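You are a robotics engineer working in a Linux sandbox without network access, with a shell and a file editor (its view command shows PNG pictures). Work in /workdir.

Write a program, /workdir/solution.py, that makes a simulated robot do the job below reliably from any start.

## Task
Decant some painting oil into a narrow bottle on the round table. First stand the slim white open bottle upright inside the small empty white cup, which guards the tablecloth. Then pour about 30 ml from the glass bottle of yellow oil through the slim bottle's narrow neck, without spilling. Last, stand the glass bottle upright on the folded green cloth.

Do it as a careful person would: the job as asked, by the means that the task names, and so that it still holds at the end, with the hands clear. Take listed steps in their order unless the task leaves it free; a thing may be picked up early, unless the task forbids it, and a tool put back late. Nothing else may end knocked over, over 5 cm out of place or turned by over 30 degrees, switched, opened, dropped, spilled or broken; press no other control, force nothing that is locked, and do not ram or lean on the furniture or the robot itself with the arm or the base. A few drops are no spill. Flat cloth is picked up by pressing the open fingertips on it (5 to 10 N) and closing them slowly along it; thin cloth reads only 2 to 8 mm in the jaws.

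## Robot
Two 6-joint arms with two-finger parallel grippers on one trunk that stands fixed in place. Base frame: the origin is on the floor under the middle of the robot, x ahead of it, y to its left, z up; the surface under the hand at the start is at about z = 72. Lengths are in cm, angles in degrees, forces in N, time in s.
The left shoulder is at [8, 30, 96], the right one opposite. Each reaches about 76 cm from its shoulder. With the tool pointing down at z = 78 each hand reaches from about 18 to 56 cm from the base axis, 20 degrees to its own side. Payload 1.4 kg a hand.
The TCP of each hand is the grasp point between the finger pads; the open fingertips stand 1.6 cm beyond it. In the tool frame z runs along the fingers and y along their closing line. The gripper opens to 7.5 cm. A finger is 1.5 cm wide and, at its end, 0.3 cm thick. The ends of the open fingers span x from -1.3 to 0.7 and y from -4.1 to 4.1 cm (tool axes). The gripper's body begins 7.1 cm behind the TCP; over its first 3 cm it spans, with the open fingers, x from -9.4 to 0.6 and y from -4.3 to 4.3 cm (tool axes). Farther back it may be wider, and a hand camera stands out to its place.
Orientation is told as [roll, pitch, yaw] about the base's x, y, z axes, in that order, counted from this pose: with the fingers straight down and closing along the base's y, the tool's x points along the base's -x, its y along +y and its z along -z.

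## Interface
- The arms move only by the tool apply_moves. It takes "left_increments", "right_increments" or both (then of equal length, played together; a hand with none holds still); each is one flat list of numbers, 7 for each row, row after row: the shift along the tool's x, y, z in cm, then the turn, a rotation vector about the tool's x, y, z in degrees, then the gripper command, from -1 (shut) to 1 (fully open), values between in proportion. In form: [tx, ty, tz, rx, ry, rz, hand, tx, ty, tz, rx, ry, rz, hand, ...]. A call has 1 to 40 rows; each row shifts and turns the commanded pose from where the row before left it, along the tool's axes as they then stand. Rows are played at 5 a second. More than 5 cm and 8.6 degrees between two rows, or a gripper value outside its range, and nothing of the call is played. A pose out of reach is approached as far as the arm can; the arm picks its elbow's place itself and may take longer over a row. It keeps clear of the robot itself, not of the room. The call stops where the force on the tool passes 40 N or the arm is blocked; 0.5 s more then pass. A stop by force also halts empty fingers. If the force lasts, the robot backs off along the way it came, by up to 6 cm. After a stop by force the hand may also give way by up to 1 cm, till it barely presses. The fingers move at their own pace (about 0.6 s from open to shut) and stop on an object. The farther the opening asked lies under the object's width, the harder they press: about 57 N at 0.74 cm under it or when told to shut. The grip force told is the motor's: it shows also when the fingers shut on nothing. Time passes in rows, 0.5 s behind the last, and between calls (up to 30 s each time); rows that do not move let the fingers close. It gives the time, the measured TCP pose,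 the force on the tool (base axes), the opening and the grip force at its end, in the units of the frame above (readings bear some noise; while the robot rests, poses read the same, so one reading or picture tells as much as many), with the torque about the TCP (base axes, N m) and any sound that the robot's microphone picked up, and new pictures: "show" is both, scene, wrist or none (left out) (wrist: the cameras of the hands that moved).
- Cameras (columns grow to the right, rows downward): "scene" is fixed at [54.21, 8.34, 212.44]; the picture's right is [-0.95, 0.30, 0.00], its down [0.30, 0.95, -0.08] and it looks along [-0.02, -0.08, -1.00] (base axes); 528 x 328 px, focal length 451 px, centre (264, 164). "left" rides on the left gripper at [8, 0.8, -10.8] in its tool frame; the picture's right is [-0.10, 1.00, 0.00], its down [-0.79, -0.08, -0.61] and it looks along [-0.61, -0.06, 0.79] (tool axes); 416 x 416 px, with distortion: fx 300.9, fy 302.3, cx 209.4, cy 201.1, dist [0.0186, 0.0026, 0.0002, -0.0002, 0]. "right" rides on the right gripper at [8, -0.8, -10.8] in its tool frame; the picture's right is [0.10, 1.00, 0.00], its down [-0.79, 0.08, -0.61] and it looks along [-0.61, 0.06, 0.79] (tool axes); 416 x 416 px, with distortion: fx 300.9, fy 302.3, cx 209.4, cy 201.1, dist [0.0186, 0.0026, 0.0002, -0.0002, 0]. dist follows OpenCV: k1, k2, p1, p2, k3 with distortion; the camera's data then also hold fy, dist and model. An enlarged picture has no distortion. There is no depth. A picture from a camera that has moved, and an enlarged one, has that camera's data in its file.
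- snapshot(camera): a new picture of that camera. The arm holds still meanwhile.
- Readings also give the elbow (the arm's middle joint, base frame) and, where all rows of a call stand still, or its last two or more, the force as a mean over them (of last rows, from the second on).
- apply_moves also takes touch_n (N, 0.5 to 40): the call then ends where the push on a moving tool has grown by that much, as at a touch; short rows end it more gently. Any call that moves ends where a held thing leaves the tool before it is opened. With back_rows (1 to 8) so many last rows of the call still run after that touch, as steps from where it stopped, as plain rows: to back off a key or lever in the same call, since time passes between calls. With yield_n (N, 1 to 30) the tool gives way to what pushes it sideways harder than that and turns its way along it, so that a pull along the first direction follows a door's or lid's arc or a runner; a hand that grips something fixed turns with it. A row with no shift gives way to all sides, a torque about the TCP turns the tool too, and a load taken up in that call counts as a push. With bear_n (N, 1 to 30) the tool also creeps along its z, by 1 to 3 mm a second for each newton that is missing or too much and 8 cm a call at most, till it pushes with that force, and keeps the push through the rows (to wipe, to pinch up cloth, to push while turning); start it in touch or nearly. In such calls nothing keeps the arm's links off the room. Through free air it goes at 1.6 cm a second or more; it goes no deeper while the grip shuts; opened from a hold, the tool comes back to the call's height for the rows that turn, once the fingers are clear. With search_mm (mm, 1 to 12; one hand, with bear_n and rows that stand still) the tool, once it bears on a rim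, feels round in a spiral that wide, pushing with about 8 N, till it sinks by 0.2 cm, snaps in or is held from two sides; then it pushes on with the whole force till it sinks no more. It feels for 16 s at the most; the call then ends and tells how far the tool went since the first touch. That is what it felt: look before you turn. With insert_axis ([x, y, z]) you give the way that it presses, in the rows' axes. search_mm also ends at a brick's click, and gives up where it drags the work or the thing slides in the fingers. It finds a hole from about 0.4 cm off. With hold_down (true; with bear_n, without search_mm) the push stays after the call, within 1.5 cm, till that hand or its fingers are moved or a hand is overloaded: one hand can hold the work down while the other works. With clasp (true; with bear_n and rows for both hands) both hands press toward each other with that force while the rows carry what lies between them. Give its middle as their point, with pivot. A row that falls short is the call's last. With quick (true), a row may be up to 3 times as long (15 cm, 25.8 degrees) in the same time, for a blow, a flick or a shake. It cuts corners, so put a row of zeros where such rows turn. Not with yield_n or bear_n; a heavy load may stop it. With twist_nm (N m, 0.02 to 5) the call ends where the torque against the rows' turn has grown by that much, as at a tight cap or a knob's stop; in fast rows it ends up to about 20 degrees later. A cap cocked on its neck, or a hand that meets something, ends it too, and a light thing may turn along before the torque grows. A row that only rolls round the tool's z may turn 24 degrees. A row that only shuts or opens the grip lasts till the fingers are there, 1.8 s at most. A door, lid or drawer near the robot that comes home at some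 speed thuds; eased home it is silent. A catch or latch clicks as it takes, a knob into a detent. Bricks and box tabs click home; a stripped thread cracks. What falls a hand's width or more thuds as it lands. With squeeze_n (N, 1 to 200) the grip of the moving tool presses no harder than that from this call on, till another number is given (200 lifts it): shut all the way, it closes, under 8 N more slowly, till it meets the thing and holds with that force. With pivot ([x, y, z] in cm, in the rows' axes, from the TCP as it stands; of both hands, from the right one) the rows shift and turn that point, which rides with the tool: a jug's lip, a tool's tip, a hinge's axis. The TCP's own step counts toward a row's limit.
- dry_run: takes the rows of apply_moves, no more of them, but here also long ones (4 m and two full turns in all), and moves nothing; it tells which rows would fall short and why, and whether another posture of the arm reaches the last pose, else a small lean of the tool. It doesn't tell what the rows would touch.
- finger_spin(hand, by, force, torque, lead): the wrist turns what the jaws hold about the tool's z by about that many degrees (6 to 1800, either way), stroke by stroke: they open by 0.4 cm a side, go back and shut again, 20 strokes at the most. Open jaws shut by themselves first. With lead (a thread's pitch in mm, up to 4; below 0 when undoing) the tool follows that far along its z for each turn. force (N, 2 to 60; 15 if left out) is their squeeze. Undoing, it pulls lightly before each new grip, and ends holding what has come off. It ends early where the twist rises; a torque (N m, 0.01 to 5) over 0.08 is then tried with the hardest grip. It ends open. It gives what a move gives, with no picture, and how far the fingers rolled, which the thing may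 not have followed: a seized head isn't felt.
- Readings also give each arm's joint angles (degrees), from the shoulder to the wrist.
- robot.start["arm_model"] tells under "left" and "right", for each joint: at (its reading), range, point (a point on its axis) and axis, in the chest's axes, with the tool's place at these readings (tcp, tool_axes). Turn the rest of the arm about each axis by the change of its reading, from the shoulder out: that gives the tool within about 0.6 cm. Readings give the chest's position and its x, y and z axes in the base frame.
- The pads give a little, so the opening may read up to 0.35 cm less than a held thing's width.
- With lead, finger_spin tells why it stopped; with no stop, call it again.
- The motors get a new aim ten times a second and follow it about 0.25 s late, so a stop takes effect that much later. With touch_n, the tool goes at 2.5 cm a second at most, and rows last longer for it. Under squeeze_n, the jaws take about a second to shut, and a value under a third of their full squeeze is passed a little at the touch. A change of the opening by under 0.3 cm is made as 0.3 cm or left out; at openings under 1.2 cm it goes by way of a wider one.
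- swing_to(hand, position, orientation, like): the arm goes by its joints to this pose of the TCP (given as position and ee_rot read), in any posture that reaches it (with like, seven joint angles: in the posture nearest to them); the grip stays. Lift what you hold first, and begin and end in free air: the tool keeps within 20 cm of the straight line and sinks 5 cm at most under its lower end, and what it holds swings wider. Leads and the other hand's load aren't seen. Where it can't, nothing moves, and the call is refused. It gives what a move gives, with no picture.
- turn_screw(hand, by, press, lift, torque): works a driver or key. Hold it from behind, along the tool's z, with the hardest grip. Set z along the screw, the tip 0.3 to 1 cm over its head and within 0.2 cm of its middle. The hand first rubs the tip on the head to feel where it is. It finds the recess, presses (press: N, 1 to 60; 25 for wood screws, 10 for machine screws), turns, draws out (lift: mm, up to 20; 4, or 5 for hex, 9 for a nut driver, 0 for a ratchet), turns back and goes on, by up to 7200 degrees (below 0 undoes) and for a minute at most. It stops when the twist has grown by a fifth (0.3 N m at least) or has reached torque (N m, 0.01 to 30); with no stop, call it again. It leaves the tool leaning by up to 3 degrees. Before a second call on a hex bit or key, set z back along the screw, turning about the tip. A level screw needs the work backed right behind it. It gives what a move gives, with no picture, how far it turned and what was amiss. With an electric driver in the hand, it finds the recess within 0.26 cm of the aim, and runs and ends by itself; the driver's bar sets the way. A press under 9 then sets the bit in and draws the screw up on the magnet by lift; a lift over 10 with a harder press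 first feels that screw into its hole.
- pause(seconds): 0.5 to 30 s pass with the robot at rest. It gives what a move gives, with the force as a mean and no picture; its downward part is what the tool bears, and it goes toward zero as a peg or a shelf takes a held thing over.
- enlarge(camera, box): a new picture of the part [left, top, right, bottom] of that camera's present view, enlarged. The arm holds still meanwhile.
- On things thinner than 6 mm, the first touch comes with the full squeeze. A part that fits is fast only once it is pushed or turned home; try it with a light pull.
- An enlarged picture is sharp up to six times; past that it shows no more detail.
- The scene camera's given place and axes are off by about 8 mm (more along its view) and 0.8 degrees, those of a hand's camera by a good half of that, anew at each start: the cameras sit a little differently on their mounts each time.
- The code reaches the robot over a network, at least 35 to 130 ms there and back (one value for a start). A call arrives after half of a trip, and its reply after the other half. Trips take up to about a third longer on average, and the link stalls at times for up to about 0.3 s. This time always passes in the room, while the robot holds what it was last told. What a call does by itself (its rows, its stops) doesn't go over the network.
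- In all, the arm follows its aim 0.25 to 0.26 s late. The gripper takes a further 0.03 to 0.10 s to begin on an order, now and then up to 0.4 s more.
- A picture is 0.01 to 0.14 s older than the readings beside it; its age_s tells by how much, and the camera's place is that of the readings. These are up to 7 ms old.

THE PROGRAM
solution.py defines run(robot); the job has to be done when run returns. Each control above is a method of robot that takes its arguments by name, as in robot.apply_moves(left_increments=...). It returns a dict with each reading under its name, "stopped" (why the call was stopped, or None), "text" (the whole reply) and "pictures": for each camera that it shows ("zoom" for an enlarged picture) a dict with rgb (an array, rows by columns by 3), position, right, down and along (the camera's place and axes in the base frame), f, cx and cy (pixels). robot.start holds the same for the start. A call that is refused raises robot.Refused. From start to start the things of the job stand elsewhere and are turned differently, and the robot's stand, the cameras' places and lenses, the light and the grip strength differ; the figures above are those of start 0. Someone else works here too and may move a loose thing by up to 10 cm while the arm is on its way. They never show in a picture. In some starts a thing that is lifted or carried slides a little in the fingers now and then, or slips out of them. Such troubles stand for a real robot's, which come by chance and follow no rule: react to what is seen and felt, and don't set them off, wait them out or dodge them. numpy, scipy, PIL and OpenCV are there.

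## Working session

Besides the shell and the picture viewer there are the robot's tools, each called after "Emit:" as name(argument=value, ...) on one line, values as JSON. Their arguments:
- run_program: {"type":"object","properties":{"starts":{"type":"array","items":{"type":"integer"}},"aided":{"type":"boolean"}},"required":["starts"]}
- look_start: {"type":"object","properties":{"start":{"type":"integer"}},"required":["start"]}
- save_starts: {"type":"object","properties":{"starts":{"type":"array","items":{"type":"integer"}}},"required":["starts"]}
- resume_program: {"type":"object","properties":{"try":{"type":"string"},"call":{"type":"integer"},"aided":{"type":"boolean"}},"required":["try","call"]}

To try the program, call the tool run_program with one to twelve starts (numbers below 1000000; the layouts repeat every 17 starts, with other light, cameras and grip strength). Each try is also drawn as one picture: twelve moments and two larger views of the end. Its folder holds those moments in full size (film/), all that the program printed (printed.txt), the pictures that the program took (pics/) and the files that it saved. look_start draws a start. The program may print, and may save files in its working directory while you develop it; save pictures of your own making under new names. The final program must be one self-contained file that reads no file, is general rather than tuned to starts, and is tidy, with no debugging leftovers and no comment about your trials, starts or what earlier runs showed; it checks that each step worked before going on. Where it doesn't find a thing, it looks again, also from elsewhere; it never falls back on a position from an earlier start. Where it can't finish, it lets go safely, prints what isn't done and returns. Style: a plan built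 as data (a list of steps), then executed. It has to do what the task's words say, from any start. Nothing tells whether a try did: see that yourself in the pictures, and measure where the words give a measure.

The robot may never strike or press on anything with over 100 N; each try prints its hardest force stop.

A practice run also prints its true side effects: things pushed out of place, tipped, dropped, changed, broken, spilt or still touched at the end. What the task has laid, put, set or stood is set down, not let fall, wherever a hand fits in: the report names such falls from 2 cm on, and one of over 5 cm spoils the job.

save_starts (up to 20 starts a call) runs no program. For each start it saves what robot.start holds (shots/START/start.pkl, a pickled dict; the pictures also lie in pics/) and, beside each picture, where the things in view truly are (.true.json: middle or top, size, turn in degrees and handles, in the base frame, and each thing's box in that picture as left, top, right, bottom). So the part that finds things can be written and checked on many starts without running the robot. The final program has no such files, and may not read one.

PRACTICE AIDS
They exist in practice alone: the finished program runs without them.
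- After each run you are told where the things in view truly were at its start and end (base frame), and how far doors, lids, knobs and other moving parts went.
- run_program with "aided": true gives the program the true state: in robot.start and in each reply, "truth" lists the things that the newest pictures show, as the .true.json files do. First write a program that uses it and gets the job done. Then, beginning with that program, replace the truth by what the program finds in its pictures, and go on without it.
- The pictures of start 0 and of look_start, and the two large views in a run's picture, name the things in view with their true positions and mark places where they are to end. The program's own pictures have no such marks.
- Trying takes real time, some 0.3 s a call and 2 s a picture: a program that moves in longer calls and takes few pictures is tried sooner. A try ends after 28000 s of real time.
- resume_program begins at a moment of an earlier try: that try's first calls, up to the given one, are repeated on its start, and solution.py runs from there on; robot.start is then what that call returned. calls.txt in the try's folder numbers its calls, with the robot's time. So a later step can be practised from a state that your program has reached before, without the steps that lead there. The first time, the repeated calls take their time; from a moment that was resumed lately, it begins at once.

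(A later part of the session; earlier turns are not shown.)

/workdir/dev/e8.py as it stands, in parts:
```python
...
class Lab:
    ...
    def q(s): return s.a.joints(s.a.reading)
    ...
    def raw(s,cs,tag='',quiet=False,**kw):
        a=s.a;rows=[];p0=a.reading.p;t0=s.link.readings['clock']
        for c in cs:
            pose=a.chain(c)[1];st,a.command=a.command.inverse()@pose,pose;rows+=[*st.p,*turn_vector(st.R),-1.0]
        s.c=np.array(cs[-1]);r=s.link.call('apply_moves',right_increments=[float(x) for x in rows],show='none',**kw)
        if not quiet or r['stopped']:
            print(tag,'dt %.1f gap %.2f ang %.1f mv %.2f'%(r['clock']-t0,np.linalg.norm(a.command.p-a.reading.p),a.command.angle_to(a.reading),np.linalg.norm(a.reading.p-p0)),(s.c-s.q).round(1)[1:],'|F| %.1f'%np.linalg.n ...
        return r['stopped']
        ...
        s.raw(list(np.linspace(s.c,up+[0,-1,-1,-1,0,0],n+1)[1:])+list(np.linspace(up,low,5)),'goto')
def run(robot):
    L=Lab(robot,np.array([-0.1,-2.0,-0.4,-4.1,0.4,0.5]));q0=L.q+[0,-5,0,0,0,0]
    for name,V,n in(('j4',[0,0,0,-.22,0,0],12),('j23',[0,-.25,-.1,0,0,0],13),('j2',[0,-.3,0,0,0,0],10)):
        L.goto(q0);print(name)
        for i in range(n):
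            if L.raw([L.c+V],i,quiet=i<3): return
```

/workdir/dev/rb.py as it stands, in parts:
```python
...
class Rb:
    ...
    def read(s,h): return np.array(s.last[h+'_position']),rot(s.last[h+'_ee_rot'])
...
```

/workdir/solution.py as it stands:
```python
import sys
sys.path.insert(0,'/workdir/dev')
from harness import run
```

```bash
cd /workdir/dev; python brief.py 032 | cut -c1-250; grep -E "GAP|TEXT|MOVED|STANCE| r [0-9]+ at" ../runs/032_start120/trace.txt | cut -c1-200 | sed -n 6,30p; echo; grep -E "GAP" ../runs/032_start103/trace.txt | cut -c1-160 | sed -n 2,26p;  grep -E "^(1[3-9]|2[0-9]|3[0-1]) " ../runs/032_start121/trace.txt | cut -c1-170
```

```text
===== 032_start103 136 t205 160 10 58 grips 2.92@10.4 5.69@7.0
   123 t180 CLOTH changed 0 green 201 true [ -1.3  -0.8 -14.8]
   131 t190 CLOTH changed 0 green 175 true [-1.9 -0.8 -8.2]
   q FINGERS 0.98@0/0.96 SLIM 0.86@6/0.56 CUP 0.87@34/0.79 RIM 1.00@22/0.77 NECK 0.77@66/0.13 OIL 0.66@42/0.32 COLLAR 0.80@97/0.60 BAND 0.89@92/0.76
   rest j4 max 4.6 norm max 5.0 mean 3.9
   V 58:194 63:198 67:199 69:198 71:197 72:198 75:198 76:197 76:196 77:191 78:188 79:186 80:180 80:175 80:172 80:170 80:169 71:168 73:166 75:170 76:167 maxhead 0.52
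   gap [-0.42 -0.28  1.27] min [-0.65 -0.44  0.79] max [-0.12 -0.2   1.99] true-own [ 0.04 -0.28  0.04  0.79] first [-1.94  0.71  2.35]
===== 032_start120 109 t300 165 10 52 grips 2.92@10.3 5.60@7.1
   59 t131 MOVED empty varnish bottle [56.5 16.1 79.9] -> [53.9 16.3 79.8] tilt 26
   59 t131    TEXT stopped in row 6 (right hand): the arm was blocked; the commanded pose is now the measured one
   60 t133 ## setback: stopped in row 6 (right hand): the arm was blocked; the commanded pose is now the measured one
   67 t162 ## looking again: the slim bottle's neck is not where it was expected
   69 t166 ## looking again: the slim bottle's neck is not where it was expected
   71 t172 ## looking again: the slim bottle's neck is not where it was expected
   71 t172 ## setback: the slim bottle does not stand in the cup
   79 t198 ## setback: the slim bottle is not to be seen
   84 t216 ## setback: the slim bottle is not to be seen
   89 t233 ## setback: the slim bottle is not to be seen
   94 t250 ## setback: the slim bottle is not to be seen
   99 t267 ## setback: the slim bottle is not to be seen
   109 t300 ## not done: find the things; pick up the slim bottle; stand the slim bottle in the cup; see that it stands upright; pour 30 ml into the slim bottle; stand the o
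   q FINGERS 0.96@0/0.95 SLIM 0.85@10/0.53 CUP 0.87@67/0.76 RIM 1.00@22/0.90 NECK 0.13@69/0.02 OIL 0.80@42/0.29 COLLAR 0.93@57/0.70 BAND 1.00@58/0.88
   rest j4 max 7.7 norm max 8.4 mean 3.4
   V 51:215 maxhead -1.79
===== 032_start121 166 t278 175 5 52 grips 2.91@10.1 5.70@7.2
   27 t57 ## setback: the slim bottle does not line up with the cup
   152 t249 CLOTH changed 2 green 179 true [  0.6  -1.3 -15.3]
   161 t261 CLOTH changed 2 green 161 true [ 0.3 -1.3 -8.2]
   q FINGERS 0.96@0/0.94 SLIM 0.82@8/0.47 CUP 0.88@53/0.81 RIM 0.95@41/0.84 NECK 0.77@91/0.33 OIL 0.91@61/0.53 COLLAR 0.89@131/0.65 BAND 0.89@95/0.60
   rest j4 max 4.2 norm max 4.5 mean 3.6
   V 51:192 57:191 62:191 67:192 70:191 72:190 73:188 75:189 76:187 77:186 78:183 79:180 79:177 80:173 80:171 81:170 81:165 81:164 81:163 82:160 71:165 74:162 75:161 77:161 maxhead 0.53
   gap [-0.35  0.21  1.43] min [-0.51 -0.06  1.12] max [-0.25  0.33  1.64] true-own [ 0.11  0.22  0.19 -2.09] first [ 0.89 -0.46  4.49]
47 t101   GAP 2.8 cm 1.1 lead 2.4 q [ 0.2  0.1 -0.7 -0.8  2.4  0.1] sag [ 0.  -0.9 -0.6 -1.   2.6  0.1] trim [0.  0.  0.2] [ 0.1 -0.1  0.1] F [-7.2, -1.6, -0.7]
47 t101 r 9 at [39.4  0.1 86.5] err [-0.25 -0.16 -0.14] dq [-0.  -0.1  0.4  0.4 -0.1 -0.1] sl 13 op 5.60 T [40.3 -1.1 85.9] 1
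53 t110 STANCE 165 10 52 watch [-10.06  25.47  -0.3 ]
55 t119   GAP 4.0 cm 2.1 lead 3.2 q [ 0.  -1.1 -0.4 -2.   1.9 -0.1] sag [ 0.  -1.2 -0.8 -2.2  1.8  0.3] trim [ 0.1 -0.2  0. ] [ 0.1 -0.2 -0.2] F [4.1, 1.4, -2.4]
56 t126   GAP 5.9 cm 3.8 lead 5.1 q [-0.1 -1.3 -0.8 -3.8  0.5  0.2] sag [ 0.  -1.6 -1.  -3.9  0.5  0.5] trim [ 0.1 -0.2  0. ] [ 0.1 -0.2 -0.2] F [-2.6, -1.7, -2.4]
56 t126 r 57 at [63.3 14.4 88.3] err [-0.15  0.08 -0.75] dq [ 0.2  0.6 -0.   0.2 -0.3  0.2] sl 11 op 5.60 T [64.2 13.2 85.9] 52
59 t131 MOVED empty varnish bottle [56.5 16.1 79.9] -> [53.9 16.3 79.8] tilt 26
59 t131    TEXT stopped in row 6 (right hand): the arm was blocked; the commanded pose is now the measured one
59 t131   GAP 12.3 cm 8.1 lead 12.3 q [-0.1 -2.7 -1.8 -7.7  0.6  0.4] sag [ 0.  -1.6 -1.  -3.8  0.4  0.5] trim [-0.1 -0.2 -0.1] [-0.2 -0.2 -0.2] F [0.9, 0.7, -1.2]
59 t131 r 4 at [61.4 14.7 85.4] err [-1.05 -0.68 -4.33] dq [ 0.1  1.7  1.   4.  -0.4  0. ] sl 14 op 5.60 T [62.3 13.4 83.1] 54
60 t133   GAP 5.6 cm 4.3 lead 5.5 q [-0.  -1.1 -2.4 -2.2  0.5  0.6] sag [ 0.  -1.6 -1.  -4.   0.4  0.5] trim [-0.1 -0.2 -0.1] [-0.2 -0.2 -0.2] F [-7.7, -4.8, -2.3]
60 t133 r 3 at [62.1 15.4 90.6] err [-0.14 -0.07 -0.75] dq [ 0.1  0.   1.5 -1.5 -0.2 -0.3] sl 12 op 5.60 T [62.9 14.3 88.3] 53
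63 t147   GAP 4.6 cm 3.2 lead 3.7 q [ 0.1 -1.2 -1.9 -1.4  1.5  0.3] sag [ 0.  -1.3 -0.9 -2.6  1.3  0.4] trim [-0.1 -0.8  0.2] [-0.2 -0.5  0.4] F [-5.5, -1.0, -2.8]
64 t152   GAP 2.8 cm 1.6 lead 2.6 q [ 0.2 -0.5 -1.4  1.8  2.8  0.4] sag [ 0.  -0.5 -0.4  0.7  2.7  0.1] trim [-0.1 -0.8  0.2] [-0.2 -0.5  0.4] F [-2.1, 2.3, -2.6]
65 t158   GAP 2.9 cm 1.9 lead 2.7 q [ 0.2 -1.5 -1.2  1.1  2.6  0.5] sag [ 0.  -0.6 -0.5 -0.4  2.7  0.1] trim [-0.1 -0.8  0.2] [-0.2 -0.5  0.4] F [-0.4, 1.2, -3.6]
65 t158 r 66 at [ 36.8 -20.9  90.4] err [-0.2  -0.02 -0.76] dq [-0.1  1.3  0.5 -0.7  0.1 -0.4] sl 25 op 5.60 T [ 37.5 -21.1  90.2] 1
74 t183   GAP 2.7 cm 1.7 lead 2.9 q [ 0.3 -1.  -1.5  1.   2.4  0.4] sag [ 0.  -0.6 -0.6 -1.   2.5  0.1] trim [-0.4 -1.   0.6] [-0.8 -0.8  0.6] F [1.9, -1.2, -1.7]
74 t183 r 8 at [ 37.  -21.   90.9] err [-0.02 -0.06 -0.19] dq [-0.2  0.2  0.5 -1.   0.1 -0.1] sl 13 op 5.60 T [ 37.6 -21.2  90.5] 1
100 t278   GAP 3.1 cm 1.9 lead 2.9 q [ 0.  -1.1 -0.8  0.3  2.7  0.2] sag [ 0.  -0.9 -0.5 -0.9  2.6  0.1] trim [-0.5 -1.1  1.2] [-0.9 -1.1  0.9] F [-1.8, 0.2, -2.3]
100 t278 r 27 at [39.7  0.4 85.7] err [0.1  0.13 0.03] dq [ 0.2  0.1 -0.5  0.2 -0.2  0.1] sl 16 op 5.60 T [40.5 -0.6 85.2] 0
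101 t281   GAP 3.1 cm 1.9 lead 3.0 q [ 0.1 -1.  -0.9  0.4  2.8  0.2] sag [ 0.  -0.9 -0.5 -0.9  2.6  0.1] trim [-0.6 -0.8  1.2] [-1.  -0.9  0.7] F [-2.0, -1.1, -2.7]
101 t281 r 7 at [39.7  0.3 80.3] err [ 0.12 -0.02  0.  ] dq [-0.  -0.  -0.1 -0.  -0.2  0.1] sl 16 op 5.60 T [40.6 -0.8 79.7] 0
102 t282   GAP 3.3 cm 1.9 lead 3.0 q [ 0.1 -1.1 -0.7  0.1  2.9  0.3] sag [ 0.  -0.9 -0.5 -0.9  2.6  0.1] trim [-0.6 -0.8  1.2] [-1.  -0.9  0.7] F [-4.0, 0.1, -2.1]
102 t282 r 3 at [39.6  0.3 79.8] err [ 0.06  0.   -0.04] dq [ 0.   0.  -0.2  0.3 -0.3 -0.1] sl 16 op 5.60 T [40.5 -0.8 79.3] 0
103 t284   GAP 2.9 cm 1.6 lead 3.0 q [ 0.1 -0.9 -0.8  0.6  2.7 -0.2] sag [ 0.  -0.9 -0.5 -0.9  2.6  0.1] trim [-0.6 -0.8  1.2] [-1.  -0.9  0.7] F [0.2, -0.6, -1.8]

55 t116   GAP 3.9 cm 2.2 lead 3.0 q [-0.2 -0.7 -1.3 -1.3  2.1 -0.1] sag [ 0.  -1.2 -0.8 -2.1  1.8  0.3] trim [-0.2 -0.1  0.2] [ 0.3 -0.5  0.1] F [-4.8, -2.6, -6
56 t122   GAP 5.6 cm 3.5 lead 5.2 q [-0.1 -1.  -0.8 -3.9  0.4  0.2] sag [ 0.  -1.6 -1.  -4.   0.4  0.6] trim [-0.2 -0.1  0.2] [ 0.3 -0.5  0.1] F [0.7, 1.8, -2.6
59 t127   GAP 5.7 cm 3.7 lead 5.5 q [-0.2 -1.5 -0.1 -4.   0.3  0.4] sag [ 0.  -1.6 -1.1 -4.1  0.2  0.6] trim [-0.3 -0.  -0.1] [ 0.1 -0.3 -0. ] F [3.3, 2.5, -3.2
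62 t129   GAP 6.2 cm 4.1 lead 5.6 q [-0.1 -1.9 -0.  -4.2  0.3  0.2] sag [ 0.  -1.6 -1.1 -4.2  0.2  0.6] trim [-0.5  0.2 -0.3] [-0.4  0.2 -0.1] F [1.1, -0.1, -5.
65 t132   GAP 6.9 cm 5.0 lead 5.9 q [-0.1 -1.9 -1.3 -3.7  0.4  0.2] sag [ 0.  -1.6 -1.1 -4.3  0.2  0.6] trim [-0.7  0.4 -0.5] [-0.8  0.5 -0.3] F [2.7, 1.5, -4.8
68 t134   GAP 6.7 cm 4.4 lead 6.5 q [-0.1 -1.2 -1.5 -4.   0.3  0.2] sag [ 0.  -1.6 -1.1 -4.3  0.2  0.6] trim [-0.8  0.1 -0.3] [-1.  -0.1 -0.2] F [-3.0, -2.1, -2
71 t136   GAP 6.3 cm 4.0 lead 6.7 q [-0.1 -0.8 -1.6 -3.9  0.4  0.2] sag [ 0.  -1.6 -1.1 -4.3  0.1  0.6] trim [-0.4 -0.2 -0.3] [-0.8 -0.5 -0.2] F [-7.2, -5.3, -1
75 t139   GAP 5.9 cm 3.5 lead 6.5 q [ 0.2 -0.9 -0.7 -4.3  0.1  0.4] sag [ 0.  -1.6 -1.1 -4.3  0.1  0.6] trim [-0.2 -0.4 -0.3] [-0.3 -0.7 -0.1] F [-5.3, -3.3, 0.
78 t140   GAP 5.7 cm 3.6 lead 6.1 q [ 0.1 -1.2 -0.3 -4.2  0.2  0.1] sag [ 0.  -1.6 -1.1 -4.3  0.1  0.6] trim [-0.1 -0.2 -0.5] [-0.3 -0.3 -0.2] F [-6.4, -3.9, 0.
81 t142   GAP 6.4 cm 4.0 lead 5.9 q [ 0.1 -1.4 -0.5 -4.4  0.2  0.4] sag [ 0.  -1.6 -1.1 -4.3  0.1  0.6] trim [-0.1  0.  -0.5] [-0.4  0.2 -0.3] F [-2.2, -1.5, -1
84 t144   GAP 6.2 cm 4.1 lead 6.1 q [ 0.1 -1.7 -0.2 -4.2  0.1  0.4] sag [ 0.  -1.6 -1.1 -4.4  0.1  0.6] trim [-0.3  0.  -0.7] [-0.4  0.2 -0.3] F [-6.0, -5.4, -1
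87 t146   GAP 6.4 cm 4.2 lead 6.0 q [ 0.1 -1.9  0.1 -4.6 -0.1  0.3] sag [ 0.  -1.6 -1.1 -4.4  0.1  0.6] trim [-0.5  0.1 -0.7] [-0.6  0.4 -0.3] F [0.6, -0.5, -2.
90 t148   GAP 6.4 cm 4.3 lead 6.1 q [-0.1 -1.6 -0.7 -4.1  0.1  0.5] sag [ 0.  -1.6 -1.1 -4.4  0.1  0.6] trim [-0.8  0.3 -0.9] [-0.7  0.7 -0.4] F [-4.4, -3.5, -1
93 t150   GAP 6.0 cm 3.9 lead 6.3 q [ 0.  -1.6 -0.3 -4.   0.2  0.3] sag [ 0.  -1.6 -1.1 -4.4  0.1  0.6] trim [-0.9  0.1 -0.7] [-0.7  0.3 -0.3] F [-3.2, -2.0, -1
96 t152   GAP 6.3 cm 4.2 lead 6.2 q [-0.1 -1.3 -1.1 -3.9  0.2  0.3] sag [ 0.  -1.6 -1.1 -4.4  0.1  0.6] trim [-0.9  0.2 -0.6] [-0.7  0.4 -0.3] F [-3.4, -1.6, -2
99 t154   GAP 6.6 cm 4.2 lead 6.4 q [ 0.  -1.2 -1.1 -4.3 -0.   0.3] sag [ 0.  -1.6 -1.1 -4.4  0.1  0.6] trim [-0.7  0.  -0.4] [-0.7 -0.1 -0.2] F [2.5, 2.3, -2.8
102 t155   GAP 6.0 cm 3.8 lead 6.4 q [-0.  -1.1 -1.  -3.8  0.2  0.3] sag [ 0.  -1.6 -1.1 -4.4  0.1  0.6] trim [-0.6 -0.2 -0.4] [-0.5 -0.2 -0.3] F [3.2, 2.6, -2.
105 t157   GAP 5.9 cm 3.7 lead 6.2 q [ 0.  -0.9 -1.1 -3.9  0.1  0.3] sag [ 0.  -1.6 -1.1 -4.4  0.1  0.6] trim [-0.6 -0.3 -0.2] [-0.3 -0.2 -0.2] F [-1.7, -1.5, -
108 t160   GAP 5.3 cm 3.4 lead 5.9 q [ 0.  -1.  -0.9 -3.3  0.3  0.6] sag [ 0.  -1.6 -1.1 -4.3  0.2  0.6] trim [-0.5 -0.4 -0.2] [-0.1 -0.2 -0.1] F [-1.6, -0.5, -
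111 t164   GAP 6.0 cm 3.9 lead 5.6 q [-0.  -0.9 -1.5 -3.7  0.2  0.3] sag [ 0.  -1.6 -1.1 -4.3  0.1  0.6] trim [-0.4 -0.3  0. ] [-0.1 -0.2  0.2] F [-1.3, -1.6, -
114 t166   GAP 5.6 cm 3.6 lead 5.9 q [ 0.1 -0.9 -1.3 -3.4 -0.   0.3] sag [ 0.  -1.6 -1.1 -4.3  0.1  0.6] trim [-0.4 -0.5 -0. ] [-0.1 -0.5  0.2] F [3.1, 2.1, -1.
117 t168   GAP 5.5 cm 3.5 lead 5.8 q [ 0.1 -0.9 -1.2 -3.4 -0.   0.2] sag [ 0.  -1.6 -1.1 -4.3  0.1  0.6] trim [-0.3 -0.5  0.1] [-0.  -0.6  0.3] F [-9.7, -6.9, 0
120 t171   GAP 5.4 cm 3.2 lead 5.4 q [-0.1 -0.3 -1.6 -3.5  0.4  0.4] sag [ 0.  -1.6 -1.1 -4.1  0.3  0.6] trim [-0.3 -0.5  0.2] [-0.  -0.5  0.3] F [-11.7, -8.6, 
122 t180   GAP 3.2 cm 1.4 lead 2.8 q [-0.   0.4 -1.8  0.1  2.8 -0.2] sag [ 0.  -1.1 -0.6 -0.7  2.7  0.1] trim [ 0.1 -0.7  0.1] [ 0.1 -0.6  0.2] F [-3.3, 1.2, -1
125 t182   GAP 2.8 cm 1.6 lead 3.0 q [-0.2 -0.5 -1.   0.2  2.5 -0. ] sag [ 0.  -1.1 -0.6 -0.7  2.7  0.1] trim [ 0.4 -1.   0.2] [ 0.3 -1.2  0.2] F [-0.1, 0.6, -4
13 t31 l 14 at [65.2 11.8 92.3] err [-0.16  0.12 -0.64] dq [ 0.2  0.   1.  -0.5 -0.4  0.1] sl 12 op 2.91 T [65.4 11.4 89.9] 1
13 t31 ## stand the slim bottle in the cup
14 t37 l 24 at [51.  15.5 86.2] err [ 0.03  0.32 -0.08] dq [ 0.4  0.2 -0.2  0.4 -0.1  0.2] sl 28 op 2.91 T [50.3 15.7 83.8] 24
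15 t37 watch 0.69 0.75 0.85 oil  [44.9 -7.4]e[0.1 0.3] cup [55.9  3.1]e[-0.   0.4] gree [ 59.9 -16.9]e[ 0.6 -0.4]
16 t37   inhand true-own [-0.33  0.06  0.15] tilt 24 own 24
16 t37   see CUP sc 0.98 q 0.98 (0.98 0.98) d [-0.53  0.69  0.01] lean [-1.1  1.2 -0. ] true-place [ 0.52 -0.33 -0.01]
17 t37   inhand true-own [-0.3   0.12  0.14] tilt 24 own 24
17 t37   flanks q 1.00 foot [ 0.19  0.05 -0.01] d [ 0.04 -0.04 -0.01]
18 t46 l 30 at [55.3  4.  91.8] err [-0.09  0.11 -0.17] dq [ 0.1 -0.   0.3  0.  -0.3  0.1] sl 27 op 2.91 T [55.4  3.7 89.4] 2
19 t50 l 10 at [55.4  4.  86.6] err [0.01 0.17 0.13] dq [ 0.1 -0.2  0.   0.3  0.2 -0.2] sl 31 op 2.91 T [55.4  3.7 84.2] 2
20 t50   inhand true-own [-0.24  0.21  0.16] tilt 2 own 0
20 t50   flanks q 0.90 foot [-0.05  0.05  0.  ] d [-0.03 -0.03  0.  ]
20 t50   see RIM sc 0.99 q 1.00 (1.00 1.00) d [ 0.77 -0.12  0.24] lean [ 0.2 -0.2  0. ] true-place [-0.25 -0.2  -0.24]
21 t51 l 3 at [56.3  3.5 86.5] err [ 0.18 -0.07  0.01] dq [-0.   0.2 -0.3 -0.3  0.1  0. ] sl 29 op 2.91 T [56.4  3.2 84.1] 1
22 t51   inhand true-own [-0.16  0.19  0.18] tilt 1 own 0
22 t51   flanks q 0.89 foot [0.14 0.02 0.  ] d [ 0.02 -0.06 -0.  ]
22 t51   see RIM sc 0.84 q 1.00 (1.00 1.00) d [-0.12  0.12 -0.06] lean [ 0.2 -0.1 -0. ] true-place [-0.13 -0.33 -0.18]
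23 t53 l 2 at [55.6  4.  86.2] err [-0.14  0.04 -0.33] dq [ 0.   0.1  0.4 -0.3 -0.1 -0.1] sl 30 op 2.91 T [55.7  3.7 83.7] 2
24 t53   inhand true-own [-0.18  0.18  0.12] tilt 2 own 0
24 t53   flanks q 0.89 foot [0.13 0.06 0.  ] d [ 0.02 -0.01 -0.  ]
24 t53   see RIM sc 1.00 q 1.00 (1.00 1.00) d [-0.01 -0.13 -0.01] lean [ 0.3 -0.1 -0. ] true-place [-0.12 -0.19 -0.17]
25 t56 l 2 at [56.3  3.7 86.8] err [0.12 0.04 0.29] dq [ 0.1 -0.3  0.1 -0.2 -0.  -0.1] sl 29 op 2.91 T [56.4  3.3 84.4] 2
26 t56   inhand true-own [-0.09  0.27  0.2 ] tilt 2 own 0
26 t56   flanks q 0.94 foot [0.14 0.06 0.  ] d [ 0.   -0.03  0.  ]
26 t56   see RIM sc 0.84 q 1.00 (1.00 1.00) d [-0.07  0.23 -0.  ] lean [ 0.1 -0.1 -0. ] true-place [-0.04 -0.42 -0.17]
27 t57 l 2 at [55.8  4.  86.3] err [ 0.01  0.06 -0.23] dq [ 0.1  0.3 -0.1  0.1 -0.1  0.1] sl 30 op 2.91 T [55.8  3.7 83.8] 2
27 t57 ## setback: the slim bottle does not line up with the cup
27 t57 ## free the hands after a setback
28 t60 l 7 at [55.8  3.9 91.4] err [ 0.01 -0.05  0.06] dq [ 0.   0.1 -0.4  0.4 -0.2  0.2] sl 27 op 2.91 T [55.8  3.5 88.9] 2
30 t76 l 61 at [37.  21.2 94.5] err [0.02 0.18 0.37] dq [ 0.3 -0.8 -0.   0.1  0.1  0.1] sl 38 op 2.91 T [37.3 21.1 92.3] 2
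31 t79 r 11 at [ 31.1 -32.9  99.1] err [0.08 0.07 0.07] dq [ 0.3  0.2 -0.4  0.2 -0.3  0.2] sl 10 op 7.50
31 t79 ## stand the slim bottle in the cup
```

```bash
cd /workdir/dev; python - <<'E'
s=open('e8.py').read()
s=s[:s.index('def run(robot)')]+'''def run(robot):
    L=Lab(robot,np.array([-0.1,-1.3,-0.8,-3.8,0.5,0.2]));print(L.q.round(1));q0=L.q+[0,-4,0,0,0,0]
    sag,fr=np.array([0,-1.6,-1.05,-4.3,.3,.5]),np.array([0,1.1,.48,.75,0,0])
    for rests in (4,1):
        print('rests',rests)
        for way in ([0,0,0,-1,0,0],[0,-1,0,0,0,0],[0,-1,0,-1,0,0],[0,-1,-1,-1,0,0],[0,1,-1,-1,0,0],[0,-1,1,-1,0,0],[0,1,1,1,0,0]):
            up=q0+sag-1.5*fr+[0,-1,-1,-1,0,0];L.raw(list(np.linspace(L.c,up,5)[1:])+list(np.linspace(up,q0+sag+fr,4))+[q0+sag+.7*fr]*3,'back',quiet=True)
            way=np.array(way);q=L.q;cs=[q+way*.3*k+sag+way*fr for k in(1,2,3,4,4)]
            if L.raw(cs+[q+way*1.2+sag+.7*fr]*rests,way[1:4]): return
'''
open('e8.py','w').write(s)
E
printf 'import sys\nsys.path.insert(0,"/workdir/dev")\nfrom e8 import run\n' > ../solution.py
```

```text
(no output)
```

Emit:
resume_program(try="032_start120", call=56)

```text
start 120: the program ran to its end; ended at 195 s after 28 calls; force stops 0; side effects: oil bottle tipped; oil bottle is still touched; picture: runs/033_start120/film.png
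truly, at the start (base frame, cm): empty varnish bottle middle [61.9, 24.3, 79.5], turned 75.0 degrees; mixing cup top [56.1, 16.1, 72.4], turned 48.0 degrees; linseed oil bottle middle [40.6, -0.8, 79.1], turned -131.0 degrees; folded cleaning cloth middle [53.7, -14.2, 73.0], turned -89.0 degrees; water tub middle [50.3, -41.3, 78.2], turned -153.0 degrees; mixing cup middle [56.1, 16.1, 75.5], turned 48.0 degrees; paint tube middle [65.2, -30.9, 72.7], turned 130.0 degrees; paint tube middle [66.8, -32.6, 72.7], turned 130.0 degrees; white bottle cap middle [33.9, 1.4, 73.1], turned -135.0 degrees; tube cap middle [68.8, -27.8, 73.1], turned 130.0 degrees; paint tube middle [68.4, -34.3, 72.7], turned 130.0 degrees; narrow white paintbrush middle [72.8, 28.8, 79.2], turned -157.0 degrees; tube cap middle [70.4, -29.6, 73.1], turned 130.0 degrees; paint tube middle [69.7, -36.3, 72.7], turned 130.0 degrees; red brush pot middle [73.8, 30.3, 77.0], turned -135.0 degrees; paint tube middle [71.5, -37.9, 72.7], turned 130.0 degrees
truly, at the end (base frame, cm): empty varnish bottle middle [56.5, 16.1, 79.9], turned 43.0 degrees; linseed oil bottle middle [64.0, 12.9, 87.2], turned -133.0 degrees; folded cleaning cloth middle [53.7, -14.2, 73.0], turned -89.0 degrees; mixing cup middle [56.2, 16.1, 75.5], turned 48.0 degrees; orange bottle cap middle [65.8, 4.9, 73.2], turned -135.0 degrees; narrow white paintbrush middle [72.8, 28.8, 79.2], turned -157.0 degrees; black round paintbrush middle [77.6, 26.1, 84.4], turned -153.0 degrees; fine round paintbrush middle [77.9, 27.2, 83.2], turned -130.0 degrees; wide white paintbrush middle [75.8, 28.8, 79.3], turned -138.0 degrees; brown round paintbrush middle [78.3, 27.6, 82.8], turned -130.0 degrees; capped round paintbrush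 middle [79.0, 27.6, 85.7], turned -147.0 degrees; dark putty eraser middle [79.6, 14.8, 72.9]; red brush pot middle [73.8, 30.3, 77.0], turned -135.0 degrees; orange round paintbrush middle [79.1, 29.7, 84.0], turned -142.0 degrees; medium flat paintbrush middle [77.8, 32.6, 82.1], turned -99.0 degrees; small dark flat paintbrush middle [77.1, 33.7, 81.7], turned -114.0 degrees
[ 32.6  70.2  48.6  -0.1   8.1 105.8]
rests 4
[ 0  0 -1] dt 2.4 gap 4.21 ang 6.5 mv 0.56 [-1.  -1.7 -3.9  0.6  0.5] |F| 5.6 
[-1  0  0] dt 2.4 gap 4.10 ang 6.4 mv 0.55 [-1.5 -0.6 -4.4  0.6  0.5] |F| 5.8 
[-1  0 -1] dt 2.4 gap 4.61 ang 7.0 mv 0.54 [-1.8 -0.6 -4.7  0.5  0.6] |F| 3.7 
[-1 -1 -1] dt 2.4 gap 4.28 ang 6.4 mv 1.87 [-1.5 -1.  -4.   0.7  0.4] |F| 5.9 
[ 1 -1 -1] dt 2.5 gap 4.03 ang 6.4 mv 0.97 [-1.4 -0.5 -4.5  0.9  0.4] |F| 3.3 
[-1  1 -1] dt 2.4 gap 4.61 ang 6.8 mv 0.50 [-1.7 -1.  -4.1  0.8  0.5] |F| 6.0 
[1 1 1] dt 2.4 gap 4.15 ang 6.7 mv 3.93 [-1.1 -1.1 -4.4  0.9  0.4] |F| 9.2 
rests 1
[ 0  0 -1] dt 1.8 gap 3.38 ang 5.8 mv 0.36 [-0.8 -0.8 -4.2  0.9  0.5] |F| 7.5 
[-1  0  0] dt 1.8 gap 4.95 ang 7.0 mv 0.33 [-1.8 -1.3 -3.9  0.8  0.5] |F| 14.3 
[-1  0 -1] dt 2.0 gap 4.82 ang 6.7 mv 0.33 [-2.  -1.  -3.7  0.8  0.5] |F| 5.4 
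[-1 -1 -1] dt 1.8 gap 4.45 ang 6.6 mv 1.71 [-1.3 -1.5 -3.7  0.9  0.6] |F| 8.4 
[ 1 -1 -1] dt 1.8 gap 3.79 ang 5.9 mv 0.71 [-0.9 -1.3 -3.8  0.8  0.5] |F| 4.6 
[-1  1 -1] dt 1.8 gap 4.14 ang 6.3 mv 0.08 [-1.4 -1.  -3.9  1.2  0.4] |F| 2.5 
[1 1 1] dt 1.9 gap 3.72 ang 6.0 mv 3.49 [-1.  -0.9 -4.   1.1  0.5] |F| 12.9
```

```bash
cd /workdir; ls; wc -l dev/parts/*.py
```

```text
dev
pics
runs
shots
solution.py
start0
  117 dev/parts/a_geometry.py
  166 dev/parts/b_things.py
  158 dev/parts/c_vision.py
  244 dev/parts/d_arm.py
  227 dev/parts/e_table.py
  203 dev/parts/f_pour.py
  271 dev/parts/g_job.py
 1386 total
```

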